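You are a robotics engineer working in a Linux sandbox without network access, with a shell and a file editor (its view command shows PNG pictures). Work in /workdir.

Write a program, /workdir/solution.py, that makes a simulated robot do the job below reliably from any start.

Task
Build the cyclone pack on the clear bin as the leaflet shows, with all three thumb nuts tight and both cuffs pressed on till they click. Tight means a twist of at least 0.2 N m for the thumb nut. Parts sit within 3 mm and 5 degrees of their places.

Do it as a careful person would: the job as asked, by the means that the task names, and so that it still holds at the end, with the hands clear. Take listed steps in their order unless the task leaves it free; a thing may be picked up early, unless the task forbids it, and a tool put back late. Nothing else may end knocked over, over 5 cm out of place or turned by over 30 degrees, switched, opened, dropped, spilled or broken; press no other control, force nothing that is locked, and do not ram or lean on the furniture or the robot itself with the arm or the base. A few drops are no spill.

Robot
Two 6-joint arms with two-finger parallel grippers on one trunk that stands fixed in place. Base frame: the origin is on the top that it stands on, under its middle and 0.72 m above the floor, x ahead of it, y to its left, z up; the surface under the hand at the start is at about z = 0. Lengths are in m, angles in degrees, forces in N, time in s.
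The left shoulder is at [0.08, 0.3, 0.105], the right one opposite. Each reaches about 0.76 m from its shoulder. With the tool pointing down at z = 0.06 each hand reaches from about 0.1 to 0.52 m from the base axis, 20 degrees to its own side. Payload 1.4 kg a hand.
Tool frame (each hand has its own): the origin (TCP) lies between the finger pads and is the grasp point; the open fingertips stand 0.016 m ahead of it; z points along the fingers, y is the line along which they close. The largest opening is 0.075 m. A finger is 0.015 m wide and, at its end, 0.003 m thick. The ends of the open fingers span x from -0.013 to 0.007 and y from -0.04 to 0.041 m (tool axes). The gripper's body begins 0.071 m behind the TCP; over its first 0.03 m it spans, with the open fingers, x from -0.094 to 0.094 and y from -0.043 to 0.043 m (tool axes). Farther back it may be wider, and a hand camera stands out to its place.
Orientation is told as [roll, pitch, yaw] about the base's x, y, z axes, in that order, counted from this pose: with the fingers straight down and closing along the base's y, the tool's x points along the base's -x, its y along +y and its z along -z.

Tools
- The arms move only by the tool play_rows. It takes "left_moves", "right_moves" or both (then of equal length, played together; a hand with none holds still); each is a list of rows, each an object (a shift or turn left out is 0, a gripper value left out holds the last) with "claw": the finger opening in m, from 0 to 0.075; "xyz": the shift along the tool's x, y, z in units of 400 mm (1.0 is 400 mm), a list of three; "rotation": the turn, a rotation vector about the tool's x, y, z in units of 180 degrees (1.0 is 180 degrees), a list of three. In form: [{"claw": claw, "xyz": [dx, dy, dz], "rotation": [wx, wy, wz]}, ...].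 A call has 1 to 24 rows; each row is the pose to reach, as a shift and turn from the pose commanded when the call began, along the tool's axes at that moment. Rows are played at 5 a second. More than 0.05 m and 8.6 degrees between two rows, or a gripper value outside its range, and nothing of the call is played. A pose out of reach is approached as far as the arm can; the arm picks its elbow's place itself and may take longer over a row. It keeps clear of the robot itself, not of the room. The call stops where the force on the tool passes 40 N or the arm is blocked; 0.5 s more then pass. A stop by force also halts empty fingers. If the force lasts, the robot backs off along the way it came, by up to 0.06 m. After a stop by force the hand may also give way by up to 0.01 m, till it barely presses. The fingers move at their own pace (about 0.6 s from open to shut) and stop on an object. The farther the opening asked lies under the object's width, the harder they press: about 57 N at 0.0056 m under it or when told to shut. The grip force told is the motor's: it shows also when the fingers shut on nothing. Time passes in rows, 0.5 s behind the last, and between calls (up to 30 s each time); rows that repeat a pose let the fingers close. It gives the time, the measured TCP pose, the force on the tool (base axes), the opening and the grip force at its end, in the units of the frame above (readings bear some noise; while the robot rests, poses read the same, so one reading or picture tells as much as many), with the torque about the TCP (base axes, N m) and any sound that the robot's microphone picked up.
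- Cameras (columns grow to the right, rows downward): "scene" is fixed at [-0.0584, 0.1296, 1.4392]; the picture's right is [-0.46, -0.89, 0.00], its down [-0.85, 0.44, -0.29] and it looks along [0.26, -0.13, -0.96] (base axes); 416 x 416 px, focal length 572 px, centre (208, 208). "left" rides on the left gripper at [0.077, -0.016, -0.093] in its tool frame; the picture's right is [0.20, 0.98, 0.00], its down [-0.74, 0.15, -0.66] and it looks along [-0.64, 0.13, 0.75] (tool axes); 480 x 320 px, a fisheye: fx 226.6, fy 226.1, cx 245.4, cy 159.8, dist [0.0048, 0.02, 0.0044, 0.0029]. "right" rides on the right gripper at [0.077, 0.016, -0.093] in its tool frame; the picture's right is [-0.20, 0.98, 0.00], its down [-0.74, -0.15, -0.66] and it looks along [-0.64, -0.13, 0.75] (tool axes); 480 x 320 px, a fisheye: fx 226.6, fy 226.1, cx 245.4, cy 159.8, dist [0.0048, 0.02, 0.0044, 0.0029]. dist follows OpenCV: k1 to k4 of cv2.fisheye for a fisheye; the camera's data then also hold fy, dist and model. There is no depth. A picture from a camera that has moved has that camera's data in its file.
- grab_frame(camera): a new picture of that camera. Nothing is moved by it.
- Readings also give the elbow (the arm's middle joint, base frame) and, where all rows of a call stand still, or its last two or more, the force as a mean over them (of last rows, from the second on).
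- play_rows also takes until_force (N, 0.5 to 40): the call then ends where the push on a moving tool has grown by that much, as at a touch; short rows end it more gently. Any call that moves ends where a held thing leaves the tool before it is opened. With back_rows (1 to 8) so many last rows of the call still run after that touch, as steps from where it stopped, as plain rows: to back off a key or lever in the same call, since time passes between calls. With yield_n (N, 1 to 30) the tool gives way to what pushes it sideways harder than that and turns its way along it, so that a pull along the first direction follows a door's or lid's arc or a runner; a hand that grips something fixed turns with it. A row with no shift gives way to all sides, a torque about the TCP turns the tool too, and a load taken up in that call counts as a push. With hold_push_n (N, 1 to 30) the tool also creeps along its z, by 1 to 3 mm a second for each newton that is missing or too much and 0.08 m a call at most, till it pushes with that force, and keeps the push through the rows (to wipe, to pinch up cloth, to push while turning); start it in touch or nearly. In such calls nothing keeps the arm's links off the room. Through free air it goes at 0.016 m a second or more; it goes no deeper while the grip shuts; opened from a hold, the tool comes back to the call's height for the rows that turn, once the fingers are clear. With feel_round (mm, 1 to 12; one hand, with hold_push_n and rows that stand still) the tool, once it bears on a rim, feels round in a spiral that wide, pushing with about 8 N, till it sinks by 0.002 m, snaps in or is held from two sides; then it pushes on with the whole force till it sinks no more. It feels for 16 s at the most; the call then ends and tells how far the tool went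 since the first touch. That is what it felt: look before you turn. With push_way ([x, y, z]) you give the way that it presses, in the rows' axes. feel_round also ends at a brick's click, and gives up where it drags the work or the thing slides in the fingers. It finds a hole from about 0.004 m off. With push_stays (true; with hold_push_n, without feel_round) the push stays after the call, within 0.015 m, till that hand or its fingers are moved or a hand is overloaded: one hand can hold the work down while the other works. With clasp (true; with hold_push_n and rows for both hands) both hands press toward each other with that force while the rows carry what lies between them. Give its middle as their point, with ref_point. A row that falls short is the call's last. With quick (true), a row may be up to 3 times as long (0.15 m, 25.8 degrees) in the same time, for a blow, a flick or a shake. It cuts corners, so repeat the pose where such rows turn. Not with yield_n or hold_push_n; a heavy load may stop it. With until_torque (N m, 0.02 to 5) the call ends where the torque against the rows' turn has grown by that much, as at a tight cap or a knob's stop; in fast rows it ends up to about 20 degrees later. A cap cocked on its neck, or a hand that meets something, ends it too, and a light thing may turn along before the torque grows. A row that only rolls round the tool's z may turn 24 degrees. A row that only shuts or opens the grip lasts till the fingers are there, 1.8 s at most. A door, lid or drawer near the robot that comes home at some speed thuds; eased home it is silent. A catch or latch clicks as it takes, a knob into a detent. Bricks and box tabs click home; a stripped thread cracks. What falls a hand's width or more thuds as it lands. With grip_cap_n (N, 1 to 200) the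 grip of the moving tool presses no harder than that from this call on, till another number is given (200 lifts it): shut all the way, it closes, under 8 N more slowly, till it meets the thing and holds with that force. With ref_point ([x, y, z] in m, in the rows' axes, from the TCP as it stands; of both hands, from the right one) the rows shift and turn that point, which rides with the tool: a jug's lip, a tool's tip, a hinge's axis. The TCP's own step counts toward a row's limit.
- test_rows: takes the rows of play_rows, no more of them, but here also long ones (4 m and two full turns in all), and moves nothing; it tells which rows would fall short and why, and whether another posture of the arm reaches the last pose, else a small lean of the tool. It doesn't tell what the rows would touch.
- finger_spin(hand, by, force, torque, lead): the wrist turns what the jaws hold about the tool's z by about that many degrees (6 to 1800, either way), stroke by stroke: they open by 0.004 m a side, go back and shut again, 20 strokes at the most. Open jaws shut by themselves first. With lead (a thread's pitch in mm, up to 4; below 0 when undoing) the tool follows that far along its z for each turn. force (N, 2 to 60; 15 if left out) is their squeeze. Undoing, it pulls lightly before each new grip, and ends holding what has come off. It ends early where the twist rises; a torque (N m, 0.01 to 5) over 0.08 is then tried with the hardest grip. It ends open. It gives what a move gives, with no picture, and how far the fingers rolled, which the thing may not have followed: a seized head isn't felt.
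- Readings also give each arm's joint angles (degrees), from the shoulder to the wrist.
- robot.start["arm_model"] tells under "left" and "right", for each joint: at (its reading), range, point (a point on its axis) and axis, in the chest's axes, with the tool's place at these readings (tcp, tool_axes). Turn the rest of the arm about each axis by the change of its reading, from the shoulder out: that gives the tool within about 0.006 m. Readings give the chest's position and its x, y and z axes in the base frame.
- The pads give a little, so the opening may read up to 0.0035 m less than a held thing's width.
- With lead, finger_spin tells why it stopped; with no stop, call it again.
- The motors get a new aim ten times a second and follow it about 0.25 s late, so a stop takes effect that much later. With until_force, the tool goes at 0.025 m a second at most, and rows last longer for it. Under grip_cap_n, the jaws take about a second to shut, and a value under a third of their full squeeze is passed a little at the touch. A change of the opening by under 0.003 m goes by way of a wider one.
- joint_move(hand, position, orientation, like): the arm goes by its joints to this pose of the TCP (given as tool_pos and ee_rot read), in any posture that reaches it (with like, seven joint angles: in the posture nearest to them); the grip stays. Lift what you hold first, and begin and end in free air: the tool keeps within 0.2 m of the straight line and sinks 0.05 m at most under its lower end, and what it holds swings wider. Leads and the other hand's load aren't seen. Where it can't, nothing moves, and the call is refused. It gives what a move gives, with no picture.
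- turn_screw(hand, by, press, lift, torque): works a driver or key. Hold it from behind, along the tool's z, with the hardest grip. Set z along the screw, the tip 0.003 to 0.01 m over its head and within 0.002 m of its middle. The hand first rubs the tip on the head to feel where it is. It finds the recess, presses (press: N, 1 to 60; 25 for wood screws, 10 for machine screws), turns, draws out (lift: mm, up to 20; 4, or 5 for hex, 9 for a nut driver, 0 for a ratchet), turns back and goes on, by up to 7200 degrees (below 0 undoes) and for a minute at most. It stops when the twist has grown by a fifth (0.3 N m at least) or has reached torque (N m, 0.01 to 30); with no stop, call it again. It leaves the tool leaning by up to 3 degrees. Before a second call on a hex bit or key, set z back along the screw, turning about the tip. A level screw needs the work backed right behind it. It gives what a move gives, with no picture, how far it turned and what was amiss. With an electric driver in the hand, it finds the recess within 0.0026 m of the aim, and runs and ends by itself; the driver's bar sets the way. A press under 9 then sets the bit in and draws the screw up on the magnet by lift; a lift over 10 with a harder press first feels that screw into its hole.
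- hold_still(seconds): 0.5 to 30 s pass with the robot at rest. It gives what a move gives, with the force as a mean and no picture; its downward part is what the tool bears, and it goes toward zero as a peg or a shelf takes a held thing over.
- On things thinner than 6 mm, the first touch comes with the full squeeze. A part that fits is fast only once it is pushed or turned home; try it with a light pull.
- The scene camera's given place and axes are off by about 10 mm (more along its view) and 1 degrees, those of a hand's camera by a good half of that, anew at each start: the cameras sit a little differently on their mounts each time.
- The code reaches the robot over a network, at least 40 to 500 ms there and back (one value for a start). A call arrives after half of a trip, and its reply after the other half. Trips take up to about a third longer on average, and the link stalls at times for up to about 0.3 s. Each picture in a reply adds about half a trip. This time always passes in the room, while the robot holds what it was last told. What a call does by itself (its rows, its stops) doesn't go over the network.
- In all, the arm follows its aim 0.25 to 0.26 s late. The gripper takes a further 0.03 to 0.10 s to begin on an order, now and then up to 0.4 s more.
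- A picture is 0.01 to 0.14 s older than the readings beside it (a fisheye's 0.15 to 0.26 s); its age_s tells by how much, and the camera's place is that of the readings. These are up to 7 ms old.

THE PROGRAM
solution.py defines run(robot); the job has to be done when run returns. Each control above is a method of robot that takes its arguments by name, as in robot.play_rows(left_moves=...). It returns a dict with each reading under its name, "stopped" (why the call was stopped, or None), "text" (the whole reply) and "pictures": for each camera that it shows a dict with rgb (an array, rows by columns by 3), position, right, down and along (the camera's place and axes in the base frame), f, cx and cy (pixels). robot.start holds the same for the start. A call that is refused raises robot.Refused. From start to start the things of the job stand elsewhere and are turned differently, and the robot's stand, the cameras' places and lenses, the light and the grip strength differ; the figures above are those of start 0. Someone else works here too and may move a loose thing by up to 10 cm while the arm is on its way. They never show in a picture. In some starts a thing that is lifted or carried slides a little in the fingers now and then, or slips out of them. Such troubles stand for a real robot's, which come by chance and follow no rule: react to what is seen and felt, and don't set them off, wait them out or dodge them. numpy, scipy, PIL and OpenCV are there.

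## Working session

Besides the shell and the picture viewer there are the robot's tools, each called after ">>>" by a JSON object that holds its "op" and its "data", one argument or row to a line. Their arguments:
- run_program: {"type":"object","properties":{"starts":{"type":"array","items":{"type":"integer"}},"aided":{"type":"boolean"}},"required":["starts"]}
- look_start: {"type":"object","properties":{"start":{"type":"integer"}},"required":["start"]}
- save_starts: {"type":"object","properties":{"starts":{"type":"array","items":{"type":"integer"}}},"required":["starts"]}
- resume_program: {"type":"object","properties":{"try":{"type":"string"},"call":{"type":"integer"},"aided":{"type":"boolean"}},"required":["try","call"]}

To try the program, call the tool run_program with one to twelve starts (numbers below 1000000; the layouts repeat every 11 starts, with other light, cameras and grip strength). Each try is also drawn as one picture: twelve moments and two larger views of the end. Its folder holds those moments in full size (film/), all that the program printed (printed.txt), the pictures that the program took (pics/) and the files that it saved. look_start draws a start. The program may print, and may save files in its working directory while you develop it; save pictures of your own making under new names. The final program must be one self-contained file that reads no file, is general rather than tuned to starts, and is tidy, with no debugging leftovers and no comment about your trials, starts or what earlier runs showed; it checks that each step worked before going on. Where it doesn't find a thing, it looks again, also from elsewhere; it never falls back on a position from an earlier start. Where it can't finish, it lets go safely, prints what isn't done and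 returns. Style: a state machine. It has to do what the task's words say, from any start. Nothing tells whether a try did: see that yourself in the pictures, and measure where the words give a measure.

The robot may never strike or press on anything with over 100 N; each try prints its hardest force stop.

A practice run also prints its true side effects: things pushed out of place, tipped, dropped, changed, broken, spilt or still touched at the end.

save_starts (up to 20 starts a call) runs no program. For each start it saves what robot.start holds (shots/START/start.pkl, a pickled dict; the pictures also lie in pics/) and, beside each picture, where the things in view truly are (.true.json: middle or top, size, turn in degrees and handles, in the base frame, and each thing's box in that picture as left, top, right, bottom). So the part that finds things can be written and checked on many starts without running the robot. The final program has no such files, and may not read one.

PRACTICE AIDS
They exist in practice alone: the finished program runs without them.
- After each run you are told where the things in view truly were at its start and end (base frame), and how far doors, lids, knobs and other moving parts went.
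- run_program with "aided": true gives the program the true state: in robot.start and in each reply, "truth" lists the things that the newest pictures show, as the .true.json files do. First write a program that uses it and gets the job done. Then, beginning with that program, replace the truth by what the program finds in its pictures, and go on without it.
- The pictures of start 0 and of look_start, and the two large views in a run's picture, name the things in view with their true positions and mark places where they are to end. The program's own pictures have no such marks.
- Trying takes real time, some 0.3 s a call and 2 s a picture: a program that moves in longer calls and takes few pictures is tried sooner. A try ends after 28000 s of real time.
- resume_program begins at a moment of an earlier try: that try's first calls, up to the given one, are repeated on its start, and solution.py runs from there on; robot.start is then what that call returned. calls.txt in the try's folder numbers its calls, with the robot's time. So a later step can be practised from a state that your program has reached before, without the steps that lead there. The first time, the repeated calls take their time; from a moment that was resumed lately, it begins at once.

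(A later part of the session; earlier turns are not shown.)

View /workdir/v/b.png

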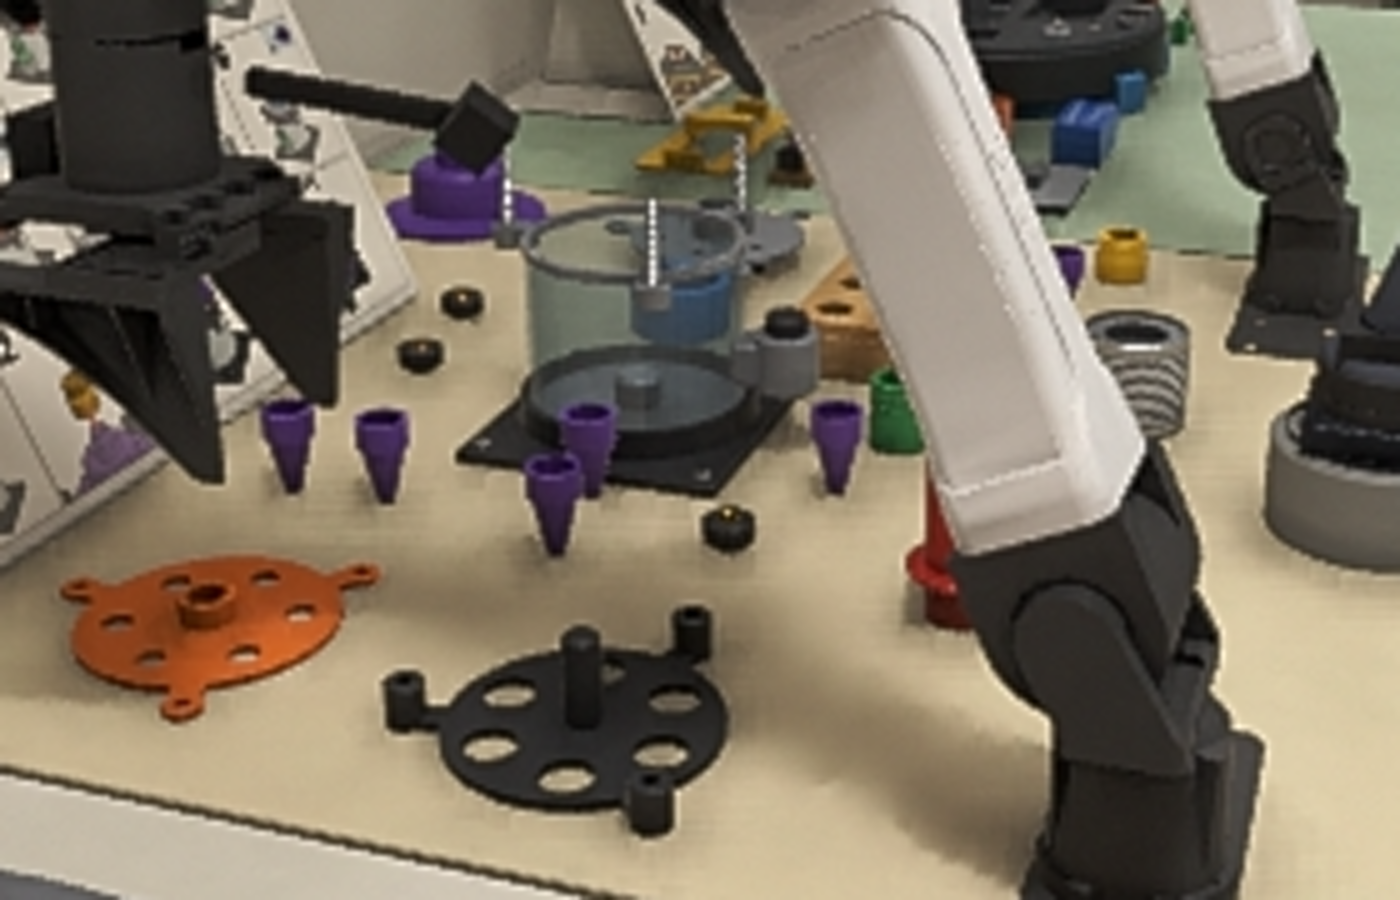

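```bash
mkdir -p /workdir/dev; cd /workdir; cat > dev/kin0.py <<'EOF'
import numpy as np, pickle
from scipy.spatial.transform import Rotation as Rot
R0=np.diag([-1.,1,-1])
def rpy(r,p,y): return Rot.from_euler('xyz',[r,p,y],degrees=True).as_matrix()@R0
class Arm:
    def __init__(s,m,chest):
        idx=[0,1,3,4,5,6]
        s.at=np.radians(np.array(m['at'])[idx]); s.rng=np.radians(np.array(m['range'])[idx])
        s.pt=np.array(m['point'])[idx]+chest; ax=np.array(m['axis'])[idx]; s.ax=ax/np.linalg.norm(ax,axis=1)[:,None]
        s.tcp=np.array(m['tcp'])+chest; s.R=Rot.from_matrix(np.array(m['tool_axes']).T).as_matrix()
    def fk(s,q):
        R=np.eye(3);t=np.zeros(3);P=[];A=[]
        for i in range(6):
            p=R@s.pt[i]+t;a=R@s.ax[i];P.append(p);A.append(a)
            Q=Rot.from_rotvec(a*(q[i]-s.at[i])).as_matrix()
            R=Q@R;t=Q@(t-p)+p
        return R@s.tcp+t,R@s.R,np.array(P),np.array(A)
    def ik(s,p,R,q=None):
        q=s.at.copy() if q is None else q.copy()
        for it in range(60):
            pp,RR,P,A=s.fk(q)
            e=np.r_[p-pp,0.2*Rot.from_matrix(R@RR.T).as_rotvec()]
            if np.linalg.norm(e)<1e-5: break
            J=np.vstack([np.cross(A,pp-P).T,0.2*A.T])
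            d=J.T@np.linalg.solve(J@J.T+1e-4*np.eye(6),e)
            d*=min(1,0.3/np.abs(d).max())
            q=np.clip(q+d,s.rng[:,0],s.rng[:,1])
        return q,np.linalg.norm(e)
if __name__=='__main__':
    st=pickle.load(open('shots/0/start.pkl','rb'))
    a=Arm(st['arm_model']['left'],np.array(st['chest position']))
    for z in [0.02,0.1,0.14,0.18,0.22]:
      for yaw in [-150,-130,-90,-42,0,45,70]:
        q,e=a.ik(np.array([0.38,0,z]),rpy(0,0,yaw)); print(z,yaw,np.degrees(q).round(),round(e,4))
    for p,r in [([0.45,0.2,0.2],[0,-45,0]),([0.45,0.0,0.2],[0,-45,0])]:
        q,e=a.ik(np.array(p),rpy(*r)); print(p,r,np.degrees(q).round(),round(e,4))
EOF
python3 dev/kin0.py; python3 -c "
import json
for i in range(11):
    print(i,open(f'shots/{i}/pics/000_scene.json').read()[:60], json.load(open(f'shots/{i}/pics/000_scene.json'))['f'], json.load(open(f'shots/{i}/pics/000_left.json'))['f'],json.load(open(f'shots/{i}/pics/000_left.json'))['position'])
"
```

```text
0.02 -150 [  49.   38.   78.   64.   90. -101.] 0.0
0.02 -130 [ 49.  41.  72.  67.  90. -81.] 0.0
0.02 -90 [ 47.  49.  59.  72.  90. -43.] 0.0
0.02 -42 [43. 53. 52. 75. 90.  1.] 0.0
0.02 0 [40. 49. 58. 72. 90. 40.] 0.0
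0.02 45 [37. 41. 72. 66. 90. 82.] 0.0
0.02 70 [ 38.  37.  80.  63.  90. 108.] 0.0
0.1 -150 [  49.   36.   62.   81.   90. -101.] 0.0
0.1 -130 [ 49.  41.  54.  85.  90. -81.] 0.0
0.1 -90 [ 47.  52.  34.  88.  90. -43.] 0.0304
0.1 -42 [43. 63. 13. 88. 90.  1.] 0.0642
0.1 0 [40. 54. 32. 88. 90. 40.] 0.0368
0.1 45 [37. 41. 55. 84. 90. 82.] 0.0
0.1 70 [ 38.  35.  64.  81.  90. 108.] 0.0
0.14 -150 [  49.   39.   49.   88.   90. -101.] 0.0244
0.14 -130 [ 49.  46.  36.  88.  90. -81.] 0.0553
0.14 -90 [ 47.  49.  29.  88.  90. -43.] 0.108
0.14 -42 [43. 51. 28. 88. 90.  1.] 0.1026
0.14 0 [39. 51. 26. 88. 90. 40.] 0.1145
0.14 45 [37. 45. 37. 88. 90. 82.] 0.0522
0.14 70 [ 38.  37.  52.  88.  90. 108.] 0.0178
0.18 -150 [  49.   48.   17.   88.   90. -101.] 0.1427
0.18 -130 [ 49.  51.  13.  88.  90. -81.] 0.0956
0.18 -90 [ 47.  47.  24.  85.  90. -43.] 0.1311
0.18 -42 [43. 49. 21. 84. 90.  1.] 0.1314
0.18 0 [39. 48. 21. 86. 90. 40.] 0.1397
0.18 45 [37. 43. 29. 88. 90. 83.] 0.1404
0.18 70 [ 38.  46.  20.  88.  90. 108.] 0.1379
0.22 -150 [  49.   47.   10.   88.   90. -102.] 0.1144
0.22 -130 [ 49.  40.  28.  87.  90. -82.] 0.1483
0.22 -90 [ 47.  44.  19.  84.  90. -43.] 0.1531
0.22 -42 [43. 45. 19. 83. 90.  1.] 0.1449
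0.22 0 [39. 45. 19. 84. 90. 40.] 0.1519
0.22 45 [37. 51.  2. 88. 90. 83.] 0.135
0.22 70 [ 38.  39.  26.  88.  90. 108.] 0.1726
[0.45, 0.2, 0.2] [0, -45, 0] [ 18.  -0.  96.  40. 103.  13.] 0.0
[0.45, 0.0, 0.2] [0, -45, 0] [ 45.  27.  60.  57. 120.  35.] 0.0
0 {"position": [-0.0584, 0.1296, 1.4392], "right": [-0.4565, - 571.5 226.6 [0.3201, 0.2807, 0.2124]
1 {"position": [-0.8293, -1.2849, 0.5019], "right": [0.7106, - 571.5 226.6 [0.3216, 0.2811, 0.2064]
2 {"position": [-0.0379, 0.0914, 1.0968], "right": [-0.429, -0 428.1 226.6 [0.3195, 0.2808, 0.2127]
3 {"position": [-0.0188, 0.913, 0.4465], "right": [-0.9528, -0 413.7 226.6 [0.3207, 0.281, 0.2233]
4 {"position": [-0.8054, -1.3096, 0.7597], "right": [0.7428, - 571.5 226.6 [0.3212, 0.2812, 0.2116]
5 {"position": [-0.1213, 0.1329, 1.1438], "right": [-0.2443, - 554.0 226.6 [0.3207, 0.2811, 0.2138]
6 {"position": [-0.0695, 0.2166, 1.1211], "right": [-0.4497, - 571.5 226.6 [0.3207, 0.2808, 0.2123]
7 {"position": [0.0595, 0.0988, 1.1915], "right": [-0.4163, -0 443.1 226.6 [0.3201, 0.2811, 0.2124]
8 {"position": [-0.2811, -0.6331, 0.4152], "right": [0.6787, - 377.8 226.6 [0.3192, 0.2808, 0.2128]
9 {"position": [0.0893, 0.0683, 1.2092], "right": [-0.2174, -0 402.7 226.6 [0.3204, 0.2809, 0.2116]
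10 {"position": [-0.7169, -1.2561, 0.7789], "right": [0.7477, - 571.5 226.6 [0.3207, 0.2809, 0.2149]
```

```bash
cd /workdir; cat > solution.py <<'EOF'
import numpy as np, os, time, pickle
from scipy.spatial.transform import Rotation as Rot
R0=np.diag([-1.,1,-1])
def rpy(r,p,y): return Rot.from_euler('xyz',[r,p,y],degrees=True).as_matrix()@R0
def run(robot):
    print(os.getcwd(), os.listdir('.'), os.cpu_count(), os.path.exists('/workdir/dev'))
    print([a for a in dir(robot) if not a.startswith('_')])
    print(robot.start.keys()); print(robot.start.get('truth'))
    cmd={h:(np.array(robot.start[h+'_tool_pos']),rpy(*robot.start[h+'_ee_rot'])) for h in ('left','right')}
    def go(h,p,R):
        p0,Ra=cmd[h]; p=np.array(p)
        d=Ra.T@(p-p0); w=Rot.from_matrix(Ra.T@R).as_rotvec()
        n=int(max(np.linalg.norm(d)/0.03,np.degrees(np.linalg.norm(w))/6))+1
        rows=[{'xyz':list(d*k/n/0.4),'rotation':list(w*k/n/np.pi)} for k in range(1,n+1)]
        t=time.time()
        r=robot.play_rows(**{h+'_moves':rows}); cmd[h]=(p,R)
        print('goal',p,time.time()-t,list(r['pictures']));print(r['text'])
        return r
    r=go('left',[0.42,0.25,0.22],rpy(0,-45,0))
    print(r.keys())
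    t=time.time();r=robot.grab_frame(camera='left');print(time.time()-t,r['text'],r.keys())
    for p,a in [([0.53,0.22,0.24],(0,-55,0)),([0.53,0.1,0.24],(0,-55,0)),([0.53,0.0,0.24],(0,-55,0)),([0.5,0.05,0.2],(0,-45,0)),([0.5,0.2,0.17],(0,-45,0))]:
        go('left',p,rpy(*a))
        robot.grab_frame(camera='left')
EOF
```

```text
(no output)
```

>>> {"op": "run_program", "data": {
  "starts": [0],
  "aided": true
}}

```text
start 0: the program ran to its end; ended at 11 s after 12 calls; force stops 0; side effects: none; picture: runs/003_start0/film.png
truly, at the start (base frame, m): red dust tube middle [0.243, 0.09, 0.039], turned -56.0 degrees; mesh shroud middle [0.147, 0.116, 0.026], turned 93.0 degrees; black cone carrier middle [0.256, 0.241, 0.022], turned -174.0 degrees; purple cone middle [0.373, -0.118, 0.022], turned 17.0 degrees; purple cone middle [0.137, -0.222, 0.022], turned 64.0 degrees; purple cone middle [0.243, -0.34, 0.022], turned 123.0 degrees; purple cone middle [0.189, -0.209, 0.022], turned 9.0 degrees; purple cone middle [0.237, -0.285, 0.022], turned 178.0 degrees; purple cone middle [0.487, -0.354, 0.022], turned -19.0 degrees; orange gasket middle [0.476, 0.255, 0.008], turned -90.0 degrees; grey vortex plate middle [0.416, -0.245, 0.018], turned -90.0 degrees; white pleated filter middle [0.15, -0.078, 0.016], turned 153.0 degrees; blue foam sleeve middle [0.131, 0.013, 0.016], turned 73.0 degrees; purple filter lid middle [0.571, -0.216, 0.03], turned 86.0 degrees; thumb nut middle [0.334, 0.092, 0.008], turned 107.0 degrees; thumb nut middle [0.53, -0.003, 0.008], turned -124.0 degrees
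truly, at the end (base frame, m): red dust tube middle [0.243, 0.09, 0.039], turned -56.0 degrees; mesh shroud middle [0.147, 0.116, 0.026], turned 93.0 degrees; black cone carrier middle [0.256, 0.241, 0.022], turned -174.0 degrees; purple cone middle [0.373, -0.118, 0.022], turned 17.0 degrees; purple cone middle [0.137, -0.222, 0.022], turned 64.0 degrees; purple cone middle [0.243, -0.34, 0.022], turned 123.0 degrees; purple cone middle [0.189, -0.209, 0.022], turned 9.0 degrees; purple cone middle [0.237, -0.285, 0.022], turned 178.0 degrees; purple cone middle [0.487, -0.354, 0.022], turned -19.0 degrees; orange gasket middle [0.476, 0.255, 0.008], turned -90.0 degrees; grey vortex plate middle [0.416, -0.245, 0.018], turned -90.0 degrees; white pleated filter middle [0.15, -0.078, 0.016], turned 153.0 degrees; blue foam sleeve middle [0.131, 0.013, 0.016], turned 73.0 degrees; purple filter lid middle [0.571, -0.216, 0.03], turned 86.0 degrees; thumb nut middle [0.334, 0.092, 0.008], turned 107.0 degrees; thumb nut middle [0.53, -0.003, 0.008], turned -124.0 degrees
nts allow a turn about the tool's z of: [140.0, -100.0]
chest position: [-0.0, 0.0001, 0.1049]
chest axes: [[1.0, 0.0, 0.0], [0.0, 1.0, 0.0], [0.0, 0.0, 1.0]]
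goal [0.53 0.   0.24] 0.8947575092315674 []
time: 7.3
left_tool_pos: [0.5289, -0.0005, 0.2412]
left_ee_rot: [-0.3, -54.9, -0.1]
left_force: [-4.5, 4.3, -3.9]
left_moment: [-0.06, -0.04, -0.04]
left_opening: 0.0748
left_gripper_force: 0.0
left_joint angles: [39.9, 39.1, 0.0, 38.2, 55.1, 121.3, 25.5]
left_elbow: [0.2039, 0.1779, 0.3088]
right_tool_pos: [0.397, -0.2964, 0.1219]
right_ee_rot: [0.4, 1.3, 0.1]
right_force: [-0.4, 0.2, -0.1]
right_moment: [0.02, -0.01, 0.02]
right_opening: 0.0749
right_gripper_force: 0.1
right_joint angles: [0.4, 25.8, 0.0, 73.7, 81.8, 89.6, 0.3]
right_elbow: [0.1965, -0.2967, 0.3411]
left joints allow a turn about the tool's z of: [140.0, -90.0]
chest position: [-0.0, 0.0001, 0.1049]
chest axes: [[1.0, 0.0, 0.0], [0.0, 1.0, 0.0], [0.0, 0.0, 1.0]]
goal [0.5  0.05 0.2 ] 0.749302864074707 []
time: 8.9
left_tool_pos: [0.5006, 0.0482, 0.1967]
left_ee_rot: [0.2, -45.0, -0.2]
left_force: [-3.9, 2.4, -2.9]
left_moment: [0.06, -0.03, 0.02]
left_opening: 0.0748
left_gripper_force: 0.0
left_joint angles: [35.5, 28.1, 0.0, 60.7, 52.0, 114.2, 26.6]
left_elbow: [0.1792, 0.216, 0.3368]
right_tool_pos: [0.397, -0.2962, 0.1219]
right_ee_rot: [0.4, 1.3, 0.1]
right_force: [0.0, -0.3, -0.5]
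right_moment: [0.01, 0.0, 0.02]
right_opening: 0.0749
right_gripper_force: 0.0
right_joint angles: [0.4, 25.8, 0.0, 73.7, 81.8, 89.6, 0.3]
right_elbow: [0.1965, -0.2967, 0.3411]
left joints allow a turn about the tool's z of: [150.0, -90.0]
chest position: [-0.0, 0.0001, 0.1049]
chest axes: [[1.0, 0.0, 0.0], [0.0, 1.0, 0.0], [0.0, 0.0, 1.0]]
goal [0.5  0.2  0.17] 0.9940669536590576 []
time: 10.9
left_tool_pos: [0.5005, 0.1991, 0.1676]
left_ee_rot: [0.1, -44.6, 0.2]
left_force: [2.6, -0.3, 1.5]
left_moment: [0.03, 0.02, 0.07]
left_opening: 0.0748
left_gripper_force: 0.1
left_joint angles: [15.9, 10.1, 0.0, 92.3, 34.2, 101.3, 11.6]
left_elbow: [0.1205, 0.2796, 0.3652]
right_tool_pos: [0.397, -0.2964, 0.1219]
right_ee_rot: [0.4, 1.3, 0.1]
right_force: [0.1, 0.2, 0.5]
right_moment: [-0.03, 0.04, -0.01]
right_opening: 0.0749
right_gripper_force: 0.1
right_joint angles: [0.4, 25.8, 0.0, 73.7, 81.8, 89.6, 0.3]
right_elbow: [0.1965, -0.2967, 0.3411]
left joints allow a turn about the tool's z of: [130.0, -110.0]
chest position: [-0.0, 0.0001, 0.1049]
chest axes: [[1.0, 0.0, 0.0], [0.0, 1.0, 0.0], [0.0, 0.0, 1.0]]
```

```bash
cd /workdir; ls runs/003_start0 runs/003_start0/pics; head -c 1800 runs/003_start0/printed.txt | cut -c1-700; cat runs/003_start0/calls.txt | cut -c1-150; grep -n -A3 dict_keys runs/003_start0/printed.txt | cut -c1-600 | tail -12; grep -B1 -A2 "^[0-9]\.[0-9]* " runs/003_start0/printed.txt | head
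```

```text
runs/003_start0:
calls.txt
film
film.png
pics
printed.txt
solution.py

runs/003_start0/pics:
000_left.json
000_left.png
000_right.json
000_right.png
000_scene.json
000_scene.png
002_left.json
002_left.png
004_left.json
004_left.png
007_left.json
007_left.png
009_left.json
009_left.png
011_left.json
011_left.png
014_left.json
014_left.png
/workdir/runs/003_start0 ['.link', 'solution.py', 'printed.txt', 'pics'] 2 True
['Refused', 'start']
dict_keys(['stopped', 'text', 'time', 'left_tool_pos', 'left_ee_rot', 'left_force', 'left_moment', 'left_opening', 'left_gripper_force', 'left_joint angles', 'left_elbow', 'right_tool_pos', 'right_ee_rot', 'right_force', 'right_moment', 'right_opening', 'right_gripper_force', 'right_joint angles', 'right_elbow', 'chest position', 'chest axes', 'truth', 'pictures', 'arm_model'])
[{'name': 'red dust tube', 'centre': [0.243, 0.09, 0.039], 'size': [0.048, 0.048, 0.078], 'yaw': -56.0, 'tilt': 0, 'foot_top_z': [0.0, 0.078]}, {'name': 'mesh shroud', 'centre': [0.147, 0.116, 0.026], 'size': [0.056, 0.056, 0.052], 'yaw': 93.0, 'tilt': 0, 'foot_top_z': [0.0, 0.052]}, {'name': 'black cone carrier', 'centre': [0.256, 0.241, 0.022], 'size': [0.138, 0.135, 0.043], 'yaw': -174.0, 'tilt': 0, 'foot_top_z': [0.0, 0.043]}, {'name': 'purple cone', 'centre': [0.373, -0.118, 0.022], 'size': [0.026, 0.026, 0.044], 'yaw': 17.0, 'tilt': 0, 'foot_top_z': [0.0, 0.044]}, {'name': 'purple cone', 'centre': [0.137, -0.222, 0.022], 'size': [0.026, 0.026, 0.044], 'yaw': 64.0, 'tilt': 0, 'foot_top_
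1 2.2 s play_rows
2 2.4 s grab_frame
3 3.9 s play_rows
4 4.0 s grab_frame
5 5.7 s play_rows
6 5.8 s grab_frame
7 7.3 s play_rows
8 7.5 s grab_frame
9 8.9 s play_rows
10 9.0 s grab_frame
11 10.9 s play_rows
12 11.1 s grab_frame
3:dict_keys(['stopped', 'text', 'time', 'left_tool_pos', 'left_ee_rot', 'left_force', 'left_moment', 'left_opening', 'left_gripper_force', 'left_joint angles', 'left_elbow', 'right_tool_pos', 'right_ee_rot', 'right_force', 'right_moment', 'right_opening', 'right_gripper_force', 'right_joint angles', 'right_elbow', 'chest position', 'chest axes', 'truth', 'pictures', 'arm_model'])
4-[{'name': 'red dust tube', 'centre': [0.243, 0.09, 0.039], 'size': [0.048, 0.048, 0.078], 'yaw': -56.0, 'tilt': 0, 'foot_top_z': [0.0, 0.078]}, {'name': 'mesh shroud', 'centre': [0.147, 0.116, 0.026], 'size': [0.056, 0.056, 0.052], 'yaw': 93.0, 'tilt': 0, 'foot_top_z': [0.0, 0.052]}, {'name': 'black cone carrier', 'centre': [0.256, 0.241, 0.022], 'size': [0.138, 0.135, 0.043], 'yaw': -174.0, 'tilt': 0, 'foot_top_z': [0.0, 0.043]}, {'name': 'purple cone', 'centre': [0.373, -0.118, 0.022], 'size': [0.026, 0.026, 0.044], 'yaw': 17.0, 'tilt': 0, 'foot_top_z': [0.0, 0.044]}, {'name': 'purple cone
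5-goal [0.42 0.25 0.22] 1.4549787044525146 []
6-time: 2.2
--
26:dict_keys(['stopped', 'text', 'time', 'left_tool_pos', 'left_ee_rot', 'left_force', 'left_moment', 'left_opening', 'left_gripper_force', 'left_joint angles', 'left_elbow', 'right_tool_pos', 'right_ee_rot', 'right_force', 'right_moment', 'right_opening', 'right_gripper_force', 'right_joint angles', 'right_elbow', "left joints allow a turn about the tool's z of", 'chest position', 'chest axes', 'truth', 'pictures'])
27:1.0118663311004639 taken dict_keys(['stopped', 'text', 'taken', 'truth', 'pictures'])
28-goal [0.53 0.22 0.24] 0.7993996143341064 []
29-time: 3.9
30-left_tool_pos: [0.5287, 0.2211, 0.2391]
dict_keys(['stopped', 'text', 'time', 'left_tool_pos', 'left_ee_rot', 'left_force', 'left_moment', 'left_opening', 'left_gripper_force', 'left_joint angles', 'left_elbow', 'right_tool_pos', 'right_ee_rot', 'right_force', 'right_moment', 'right_opening', 'right_gripper_force', 'right_joint angles', 'right_elbow', "left joints allow a turn about the tool's z of", 'chest position', 'chest axes', 'truth', 'pictures'])
1.0118663311004639 taken dict_keys(['stopped', 'text', 'taken', 'truth', 'pictures'])
goal [0.53 0.22 0.24] 0.7993996143341064 []
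time: 3.9
```

```bash
cd /workdir; cat > dev/mont.py <<'EOF'
import sys,cv2,numpy as np
# mont.py out cols scale [rot] files...
out,cols,sc=sys.argv[1],int(sys.argv[2]),float(sys.argv[3]); fs=sys.argv[4:]
rot=fs[0]=='rot'
if rot: fs=fs[1:]
ims=[]
for f in fs:
    im=cv2.imread(f)
    if rot: im=im[::-1,::-1]
    im=cv2.resize(im,None,fx=sc,fy=sc,interpolation=cv2.INTER_CUBIC if sc>1 else cv2.INTER_AREA)
    cv2.putText(im,f.split('/')[-1][:-4],(4,14),0,0.5,(0,255,255),1); ims.append(im)
H=max(i.shape[0] for i in ims);W=max(i.shape[1] for i in ims)
ims=[cv2.copyMakeBorder(i,0,H-i.shape[0],0,W-i.shape[1],0) for i in ims]
while len(ims)%cols: ims.append(ims[0]*0)
cv2.imwrite(out,np.vstack([np.hstack(ims[i:i+cols]) for i in range(0,len(ims),cols)]))
EOF
python3 dev/mont.py v/a.png 2 2 rot runs/003_start0/pics/0{02,04,07,09,11,14}_left.png
```

```text
(no output)
```

View /workdir/v/a.png

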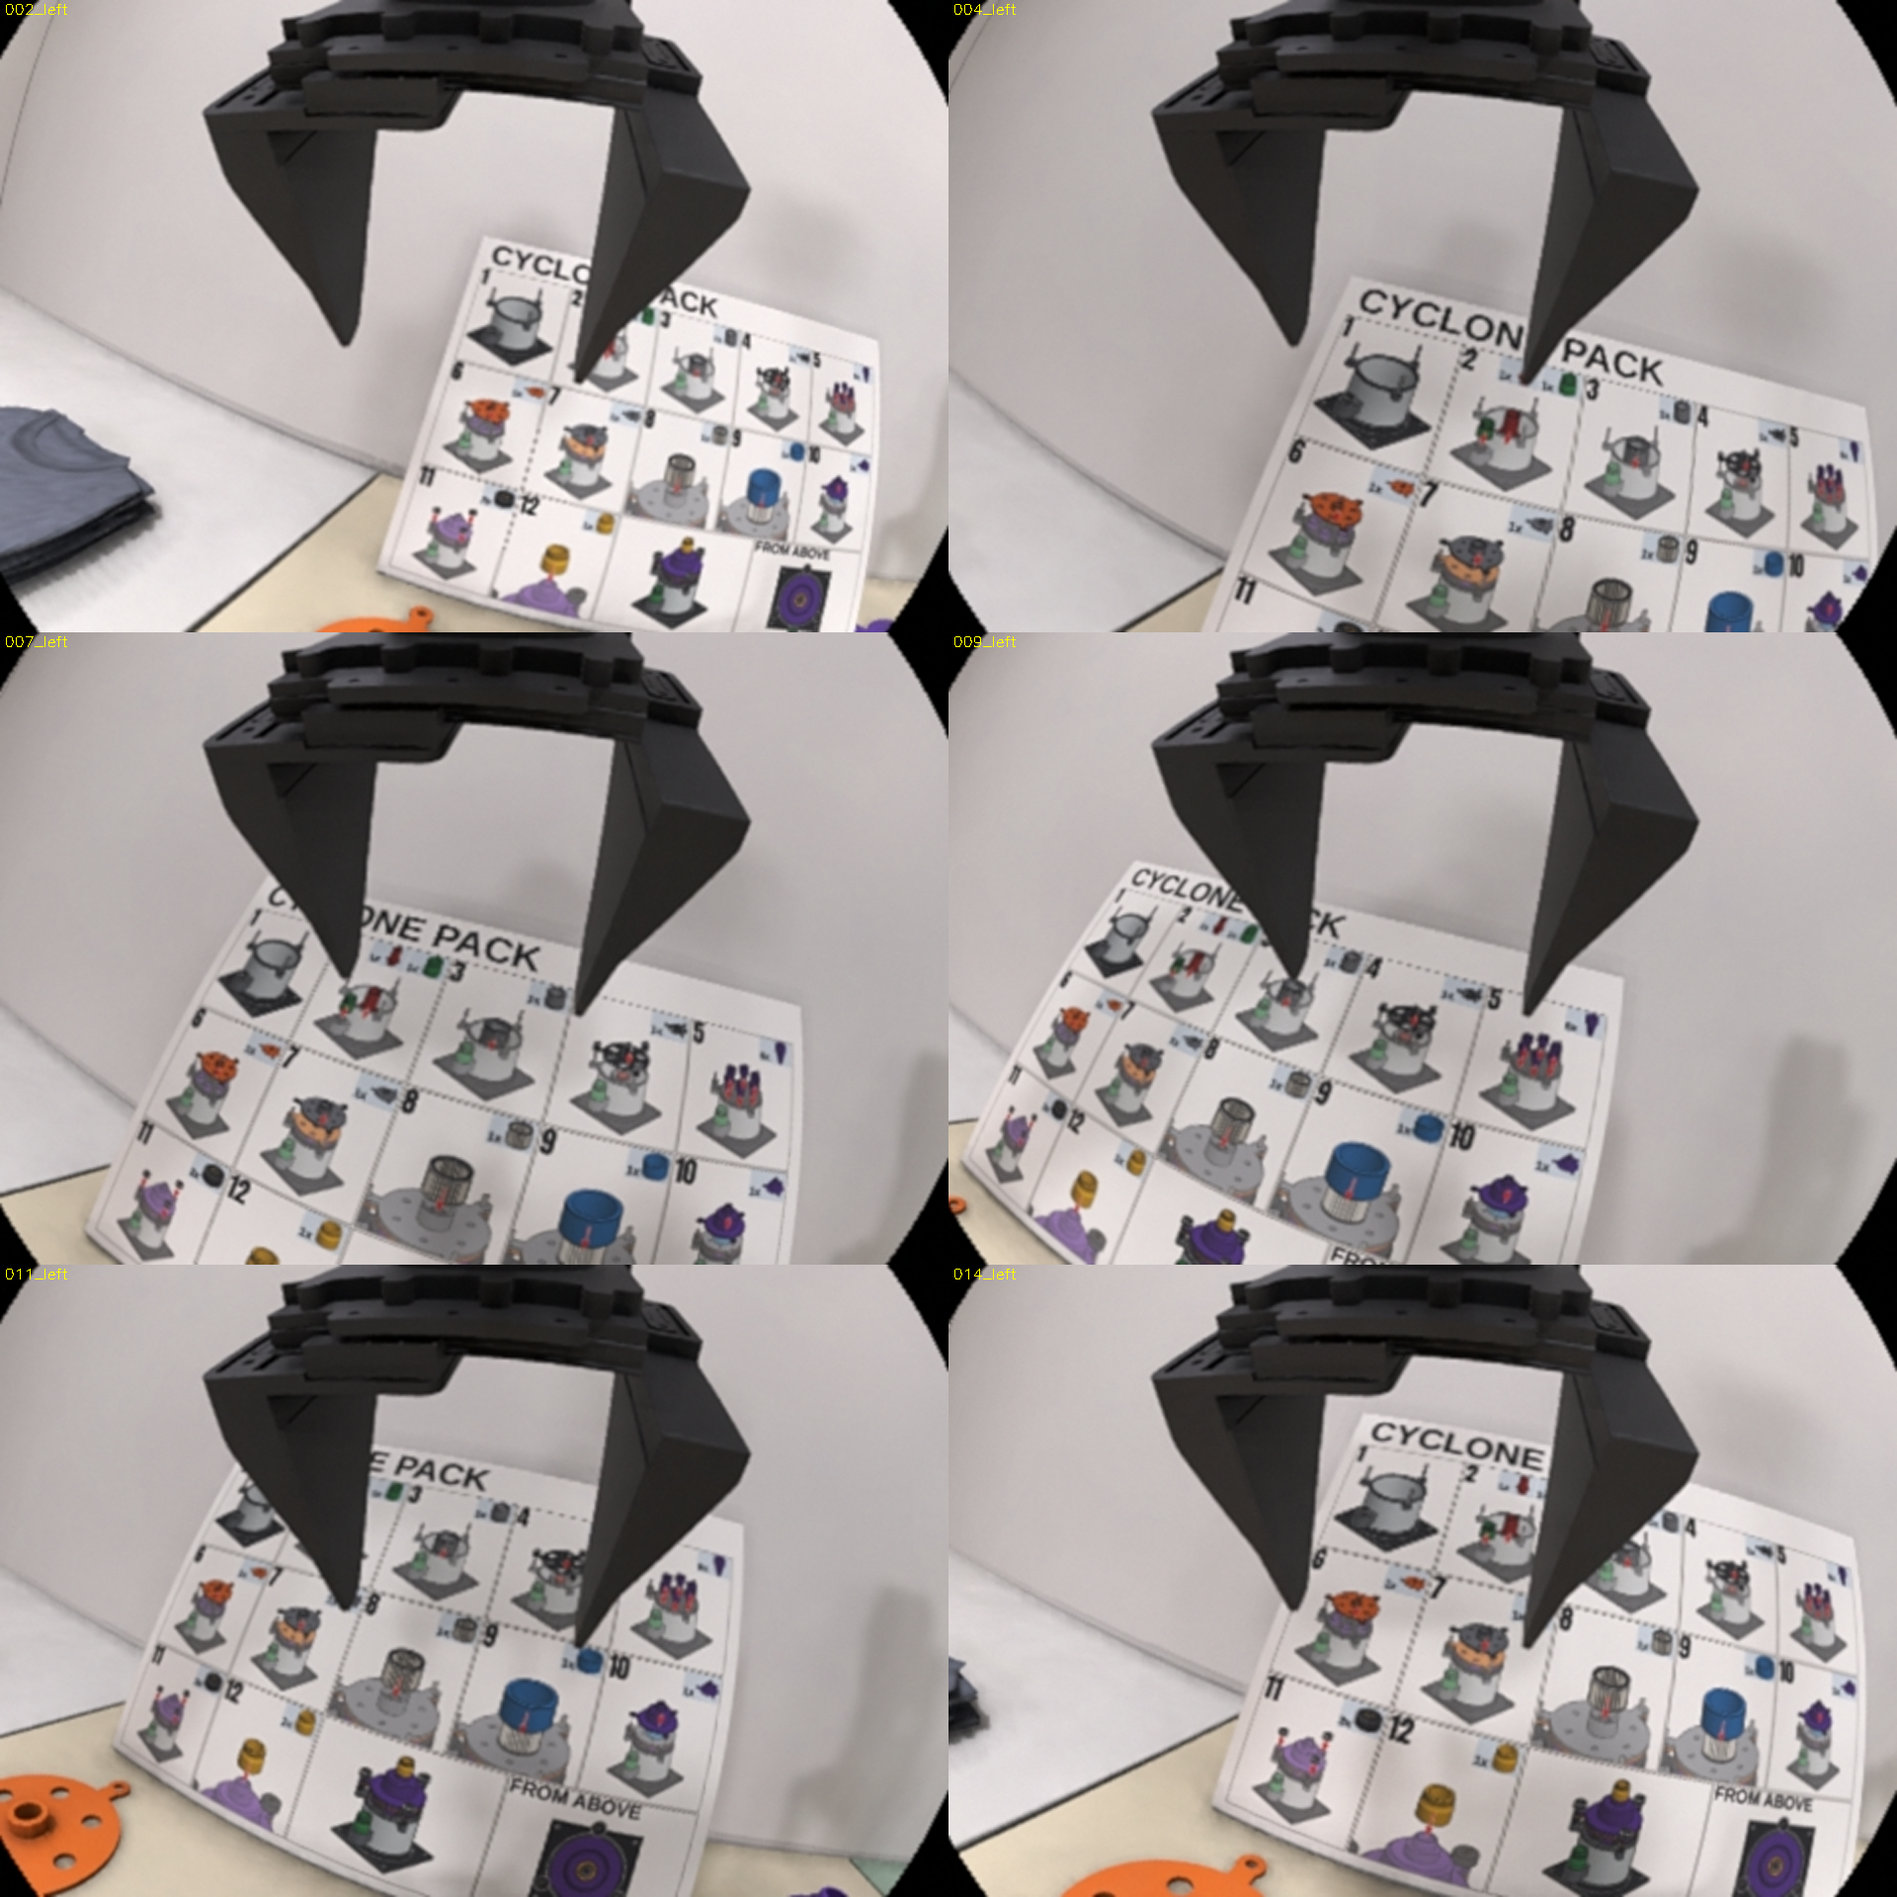

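```bash
cd /workdir; cat > dev/k1.py <<'EOF'
from kin0 import *
st=pickle.load(open('shots/0/start.pkl','rb'))
a=Arm(st['arm_model']['left'],np.array(st['chest position']))
import re
txt=open('runs/003_start0/printed.txt').read()
for m in re.finditer(r'left_tool_pos: (.*)\nleft_ee_rot: (.*)\n.*\n.*\n.*\n.*\nleft_joint angles: (.*)',txt):
    p,r,q=[np.array(eval(g)) for g in m.groups()]
    pp,RR,_,_=a.fk(np.radians(q[[0,1,3,4,5,6]]))
    print((pp-p).round(4),np.degrees(Rot.from_matrix(RR@rpy(*r).T).as_rotvec()).round(2))
print(a.pt,a.ax,a.tcp)
def ht(h,t): return Rot.from_euler('yz',[-t,h],degrees=True).as_matrix()@R0
for z in [0.06,0.1,0.14,0.18,0.22]:
    print('z',z); hs=list(range(-180,101,10)); print('    ',' '.join(f'{h:4d}' for h in hs))
    for t in [-40,-30,-20,-10,0,10,20,30,40,50]:
        row=[]
        for h in hs:
            q0=np.radians([42,40,60,70,90,np.clip(h+42,-115,115)])
            q,e=a.ik(np.array([0.39,0,z]),ht(h,t),q0)
            row.append(f'{np.degrees(q[3]):4.0f}' if e<3e-4 else '   .')
        print(f'{t:4d}',' '.join(row))
EOF
python3 dev/k1.py
```

```text
[ 0.0003  0.0005 -0.0001] [ 0.07 -0.05  0.04]
[0.     0.0005 0.0001] [ 0.07 -0.09  0.  ]
[-0.0002 -0.0002  0.0002] [-0.05 -0.06 -0.07]
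[-0.0001  0.0001 -0.0007] [ 0.08  0.08 -0.02]
[-0.0001 -0.0007  0.0002] [-0.07 -0.02 -0.09]
[0.     0.0004 0.0001] [ 0.01  0.04 -0.03]
[[0.06   0.3001 0.064 ]
 [0.08   0.2999 0.1049]
 [0.192  0.2992 0.344 ]
 [0.4439 0.2975 0.3568]
 [0.4822 0.2972 0.2821]
 [0.4421 0.2973 0.2475]] [[ 0.          0.         -1.        ]
 [ 0.00679984  0.99997688  0.        ]
 [ 0.00679984  0.99997688  0.        ]
 [ 0.00679984  0.99997688  0.        ]
 [ 0.99984725 -0.00680032 -0.01610076]
 [ 0.01609922  0.00609971  0.99985179]] [0.396  0.2965 0.1172]
z 0.06
     -180 -170 -160 -150 -140 -130 -120 -110 -100  -90  -80  -70  -60  -50  -40  -30  -20  -10    0   10   20   30   40   50   60   70   80   90  100
 -40    .   33   45   59   73   88    .    .    .    .    .    .    .    .    .    .    .    .    .    .    .    .    .   81   66   53   40    .    .
 -30    .   43   52   61   72   83    .    .    .    .    .    .    .    .    .    .    .    .    .    .    .    .    .   78   67   57   47    .    .
 -20    .   52   58   65   72   80    .    .    .    .    .    .    .    .    .    .    .    .    .    .    .    .   84   76   68   61   55    .    .
 -10    .    .   65   69   73   78   83    .    .    .    .    .    .    .    .    .    .    .    .    .    .   86   80   75   71   67   63    .    .
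   0    .    .   72   73   75   76   78   80   81   83   85   87   88    .    .    .   87   86   84   82   81   79   77   76   74   73   72    .    .
  10    .    .   81   79   78   76   74   73   71   70   69   68   67   67   67   67   67   68   69   70   72   73   75   77   78   80    .    .    .
  20    .    .    .   87   82   76   71   67   62   58   55   52   50   49   49   50   51   53   56   60   64   69   74   79   84    .    .    .    .
  30    .    .    .    .   87   78   69   61   54   47   42   38   35   33   33   34   36   39   44   50   57   65   73   82    .    .    .    .    .
  40    .    .    .    .    .   81   68   56   45   36   28   23   19   16   16   17   20   25   32   40   50   62   74   87    .    .    .    .    .
  50    .    .    .    .    .   86   69   52   37   24   14    7    2   -1   -1    0    4   10   18   29   43   60   77    .    .    .    .    .    .
z 0.1
     -180 -170 -160 -150 -140 -130 -120 -110 -100  -90  -80  -70  -60  -50  -40  -30  -20  -10    0   10   20   30   40   50   60   70   80   90  100
 -40    .   41   53   67   81    .    .    .    .    .    .    .    .    .    .    .    .    .    .    .    .    .    .    .   74   61   48    .    .
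 -30    .   51   60   70   80    .    .    .    .    .    .    .    .    .    .    .    .    .    .    .    .    .    .   87   75   65   56    .    .
 -20    .   60   66   73   81    .    .    .    .    .    .    .    .    .    .    .    .    .    .    .    .    .    .   85   77   70   63    .    .
 -10    .    .   73   77   82   87    .    .    .    .    .    .    .    .    .    .    .    .    .    .    .    .    .   85   80   76   72    .    .
   0    .    .   81   83   84   86    .    .    .    .    .    .    .    .    .    .    .    .    .    .    .    .   87   85   84   82   81    .    .
  10    .    .    .    .   88   86   84   83   81   80   79   78   77   77   77   77   77   78   79   80   82   83   85   87    .    .    .    .    .
  20    .    .    .    .    .   86   81   76   71   67   64   61   59   58   58   59   60   62   65   69   73   78   83    .    .    .    .    .    .
  30    .    .    .    .    .   88   79   70   63   56   50   46   43   42   41   42   44   48   53   59   66   74   83    .    .    .    .    .    .
  40    .    .    .    .    .    .   77   65   54   45   37   31   27   25   25   26   29   34   40   49   59   71   83    .    .    .    .    .    .
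  50    .    .    .    .    .    .   78   60   45   32   23   16   11    9    8    9   13   18   27   38   52   68   86    .    .    .    .    .    .
z 0.14
     -180 -170 -160 -150 -140 -130 -120 -110 -100  -90  -80  -70  -60  -50  -40  -30  -20  -10    0   10   20   30   40   50   60   70   80   90  100
 -40    .   50   62   75    .    .    .    .    .    .    .    .    .    .    .    .    .    .    .    .    .    .    .    .   83   69   56    .    .
 -30    .   60   69   79    .    .    .    .    .    .    .    .    .    .    .    .    .    .    .    .    .    .    .    .   85   74   64    .    .
 -20    .   69   75   83    .    .    .    .    .    .    .    .    .    .    .    .    .    .    .    .    .    .    .    .   87   79   72    .    .
 -10    .    .   83   88    .    .    .    .    .    .    .    .    .    .    .    .    .    .    .    .    .    .    .    .    .   86   81    .    .
   0    .    .    .    .    .    .    .    .    .    .    .    .    .    .    .    .    .    .    .    .    .    .    .    .    .    .    .    .    .
  10    .    .    .    .    .    .    .    .    .    .    .    .    .    .    .    .    .    .    .    .    .    .    .    .    .    .    .    .    .
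  20    .    .    .    .    .    .    .   87   82   78   74   71   69   68   68   69   70   72   76   80   84    .    .    .    .    .    .    .    .
  30    .    .    .    .    .    .    .   80   72   65   60   55   52   51   50   51   54   57   62   68   76   85    .    .    .    .    .    .    .
  40    .    .    .    .    .    .   88   75   63   54   46   40   36   34   34   35   38   43   49   58   68   80    .    .    .    .    .    .    .
  50    .    .    .    .    .    .   88   70   54   41   31   25   20   18   17   19   22   27   36   47   61   77    .    .    .    .    .    .    .
z 0.18
     -180 -170 -160 -150 -140 -130 -120 -110 -100  -90  -80  -70  -60  -50  -40  -30  -20  -10    0   10   20   30   40   50   60   70   80   90  100
 -40    .   59   71   85    .    .    .    .    .    .    .    .    .    .    .    .    .    .    .    .    .    .    .    .    .   78   65    .    .
 -30    .   69   78    .    .    .    .    .    .    .    .    .    .    .    .    .    .    .    .    .    .    .    .    .    .   84   74    .    .
 -20    .   79   86    .    .    .    .    .    .    .    .    .    .    .    .    .    .    .    .    .    .    .    .    .    .    .   82    .    .
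 -10    .    .    .    .    .    .    .    .    .    .    .    .    .    .    .    .    .    .    .    .    .    .    .    .    .    .    .    .    .
   0    .    .    .    .    .    .    .    .    .    .    .    .    .    .    .    .    .    .    .    .    .    .    .    .    .    .    .    .    .
  10    .    .    .    .    .    .    .    .    .    .    .    .    .    .    .    .    .    .    .    .    .    .    .    .    .    .    .    .    .
  20    .    .    .    .    .    .    .    .    .    .   88   84   82   80   80   81   83   85    .    .    .    .    .    .    .    .    .    .    .
  30    .    .    .    .    .    .    .    .   84   76   70   65   62   61   60   61   64   67   73   80    .    .    .    .    .    .    .    .    .
  40    .    .    .    .    .    .    .   86   73   63   55   49   46   43   43   44   47   52   59   68   79    .    .    .    .    .    .    .    .
  50    .    .    .    .    .    .    .   80   63   50   41   34   29   27   26   28   31   36   45   56   70    .    .    .    .    .    .    .    .
z 0.22
     -180 -170 -160 -150 -140 -130 -120 -110 -100  -90  -80  -70  -60  -50  -40  -30  -20  -10    0   10   20   30   40   50   60   70   80   90  100
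 -40    .   68   81    .    .    .    .    .    .    .    .    .    .    .    .    .    .    .    .    .    .    .    .    .    .    .   75    .    .
 -30    .   79    .    .    .    .    .    .    .    .    .    .    .    .    .    .    .    .    .    .    .    .    .    .    .    .   84    .    .
 -20    .    .    .    .    .    .    .    .    .    .    .    .    .    .    .    .    .    .    .    .    .    .    .    .    .    .    .    .    .
 -10    .    .    .    .    .    .    .    .    .    .    .    .    .    .    .    .    .    .    .    .    .    .    .    .    .    .    .    .    .
   0    .    .    .    .    .    .    .    .    .    .    .    .    .    .    .    .    .    .    .    .    .    .    .    .    .    .    .    .    .
  10    .    .    .    .    .    .    .    .    .    .    .    .    .    .    .    .    .    .    .    .    .    .    .    .    .    .    .    .    .
  20    .    .    .    .    .    .    .    .    .    .    .    .    .    .    .    .    .    .    .    .    .    .    .    .    .    .    .    .    .
  30    .    .    .    .    .    .    .    .    .    .   83   78   74   72   72   73   76   80   87    .    .    .    .    .    .    .    .    .    .
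  40    .    .    .    .    .    .    .    .   87   75   66   60   55   53   53   54   57   62   69   79    .    .    .    .    .    .    .    .    .
  50    .    .    .    .    .    .    .    .   74   60   50   43   38   36   35   37   40   46   54   66   82    .    .    .    .    .    .    .    .
```

```bash
cd /workdir; cat > dev/lib0.py <<'EOF'
import numpy as np, pickle, time
from scipy.spatial.transform import Rotation as Rot
R0=np.diag([-1.,1,-1])
JI=[0,1,3,4,5,6]
def rpy(r,p,y): return Rot.from_euler('xyz',[r,p,y],degrees=True).as_matrix()@R0
def ht(h,t): return Rot.from_euler('yz',[-t,h],degrees=True).as_matrix()@R0
def rv(v):
    a=np.sqrt(v@v)
    if a<1e-12: return np.eye(3)
    x,y,z=v/a;K=np.array([[0,-z,y],[z,0,-x],[-y,x,0]]);return np.eye(3)+np.sin(a)*K+(1-np.cos(a))*K@K
def lg(R): return Rot.from_matrix(R).as_rotvec()
class Arm:
    def __init__(s,m,chest):
        s.at=np.radians(np.array(m['at'])[JI]); s.rng=np.radians(np.array(m['range'])[JI])
        s.pt=np.array(m['point'])[JI]+chest; ax=np.array(m['axis'])[JI]; s.ax=ax/np.linalg.norm(ax,axis=1)[:,None]
        s.tcp=np.array(m['tcp'])+chest; s.R=Rot.from_matrix(np.array(m['tool_axes']).T).as_matrix()
    def fk(s,q):
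        R=np.eye(3);t=np.zeros(3);P=[];A=[]
        for i in range(6):
            p=R@s.pt[i]+t;a=R@s.ax[i];P.append(p);A.append(a)
            Q=rv(a*(q[i]-s.at[i]))
            R=Q@R;t=Q@(t-p)+p
        return R@s.tcp+t,R@s.R,np.array(P),np.array(A)
    def ik(s,p,R,q=None,m=3):
        q=s.at.copy() if q is None else q.copy(); m=np.radians(m)
        for it in range(60):
            pp,RR,P,A=s.fk(q)
            e=np.r_[p-pp,0.2*lg(R@RR.T)]
            if np.linalg.norm(e)<1e-6: break
            J=np.vstack([np.cross(A,pp-P).T,0.2*A.T])
            d=J.T@np.linalg.solve(J@J.T+1e-5*np.eye(6),e)
            d*=min(1,0.3/np.abs(d).max())
            q=np.clip(q+d,s.rng[:,0]+m,s.rng[:,1]-m)
        return q,np.linalg.norm(e)
class Bot:
    def __init__(s,robot):
        s.r=robot; st=robot.start; s.last=st; s.log=[('start',None,{k:v for k,v in st.items()})]
        s.arm={h:Arm(st['arm_model'][h],np.array(st['chest position'])) for h in ('left','right')}
        s.cmd={h:(np.array(st[h+'_tool_pos']),rpy(*st[h+'_ee_rot'])) for h in ('left','right')}
        s.q={h:np.radians(np.array(st[h+'_joint angles'])[JI]) for h in ('left','right')}
    def rows(s,h,poses,claw=None,**kw):
        for i in range(0,len(poses),24):
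            p0,Ra=s.cmd[h]; ch=poses[i:i+24]
            rows=[{'xyz':list(Ra.T@(p-p0)/0.4),'rotation':list(lg(Ra.T@R)/np.pi)} for p,R in ch]
            if claw is not None:
                for r in rows: r['claw']=claw
            r=s.r.play_rows(**{h+'_moves':rows},**kw); s.cmd[h]=ch[-1]; s.last=r
            s.log.append(('move',(h,ch[-1]),dict(r)))
            if r['stopped']: print('STOP',r['stopped']); break
        return r
    def goq(s,h,q,claw=None):
        a=s.arm[h]; q0=s.q[h]
        for n in range(1,200):
            ps=[a.fk(q0+(q-q0)*k/n)[:2] for k in range(0,n+1)]
            if all(np.linalg.norm(u[0]-v[0])<0.04 and np.linalg.norm(lg(u[1].T@v[1]))<0.13 for u,v in zip(ps,ps[1:])): break
        s.q[h]=q
        return s.rows(h,ps[1:],claw)
    def go(s,h,p,R,claw=None):
        q,e=s.arm[h].ik(np.array(p),R,s.q[h])
        if e>1e-3: print('unreachable',h,p); return None
        return s.goq(h,q,claw)
    def grab(s,c):
        r=s.r.grab_frame(camera=c); s.log.append(('pic',c,dict(r))); return r
    def save(s): pickle.dump(s.log,open('log.pkl','wb'))
EOF
cat > dev/e1.py <<'EOF'
def run(robot):
    b=Bot(robot)
    rng=np.random.default_rng(1)
    for h,sg in (('left',1),('right',-1)):
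        a=b.arm[h]
        b.go(h,[0.33,0.3*sg,0.2],ht(0,25))
        home=b.q[h].copy()
        n=0
        while n<22:
            hd=rng.uniform(-170,80)*sg; t=rng.uniform(-30,35)
            R=ht(hd,t)
            tgt=np.array([0.38,0,0.05])+rng.normal(size=3)*[0.02,0.02,0]
            d=np.array([-0.64,0.13*sg,0.75]); d=d+rng.uniform(0,0.55)*np.array([0.74,0,0.66]); d/=np.linalg.norm(d)
            cam=tgt-R@d*rng.uniform(0.17,0.3)
            p=cam-R@np.array([0.077,-0.016*sg,-0.093])
            if min(p[2],cam[2])<0.17: continue
            q,e=a.ik(p,R,np.radians([40,40,60,70,90,np.clip(hd*sg+42,-110,110)]))
            if e>1e-4: continue
            if min(a.fk(b.q[h]+(q-b.q[h])*k)[0][2] for k in np.linspace(0,1,12))<0.168: continue
            b.goq(h,q); time.sleep(0.3); b.grab(h); n+=1
        b.goq(h,home)
    b.save()
EOF
cat dev/lib0.py dev/e1.py > solution.py
```

```text
(no output)
```

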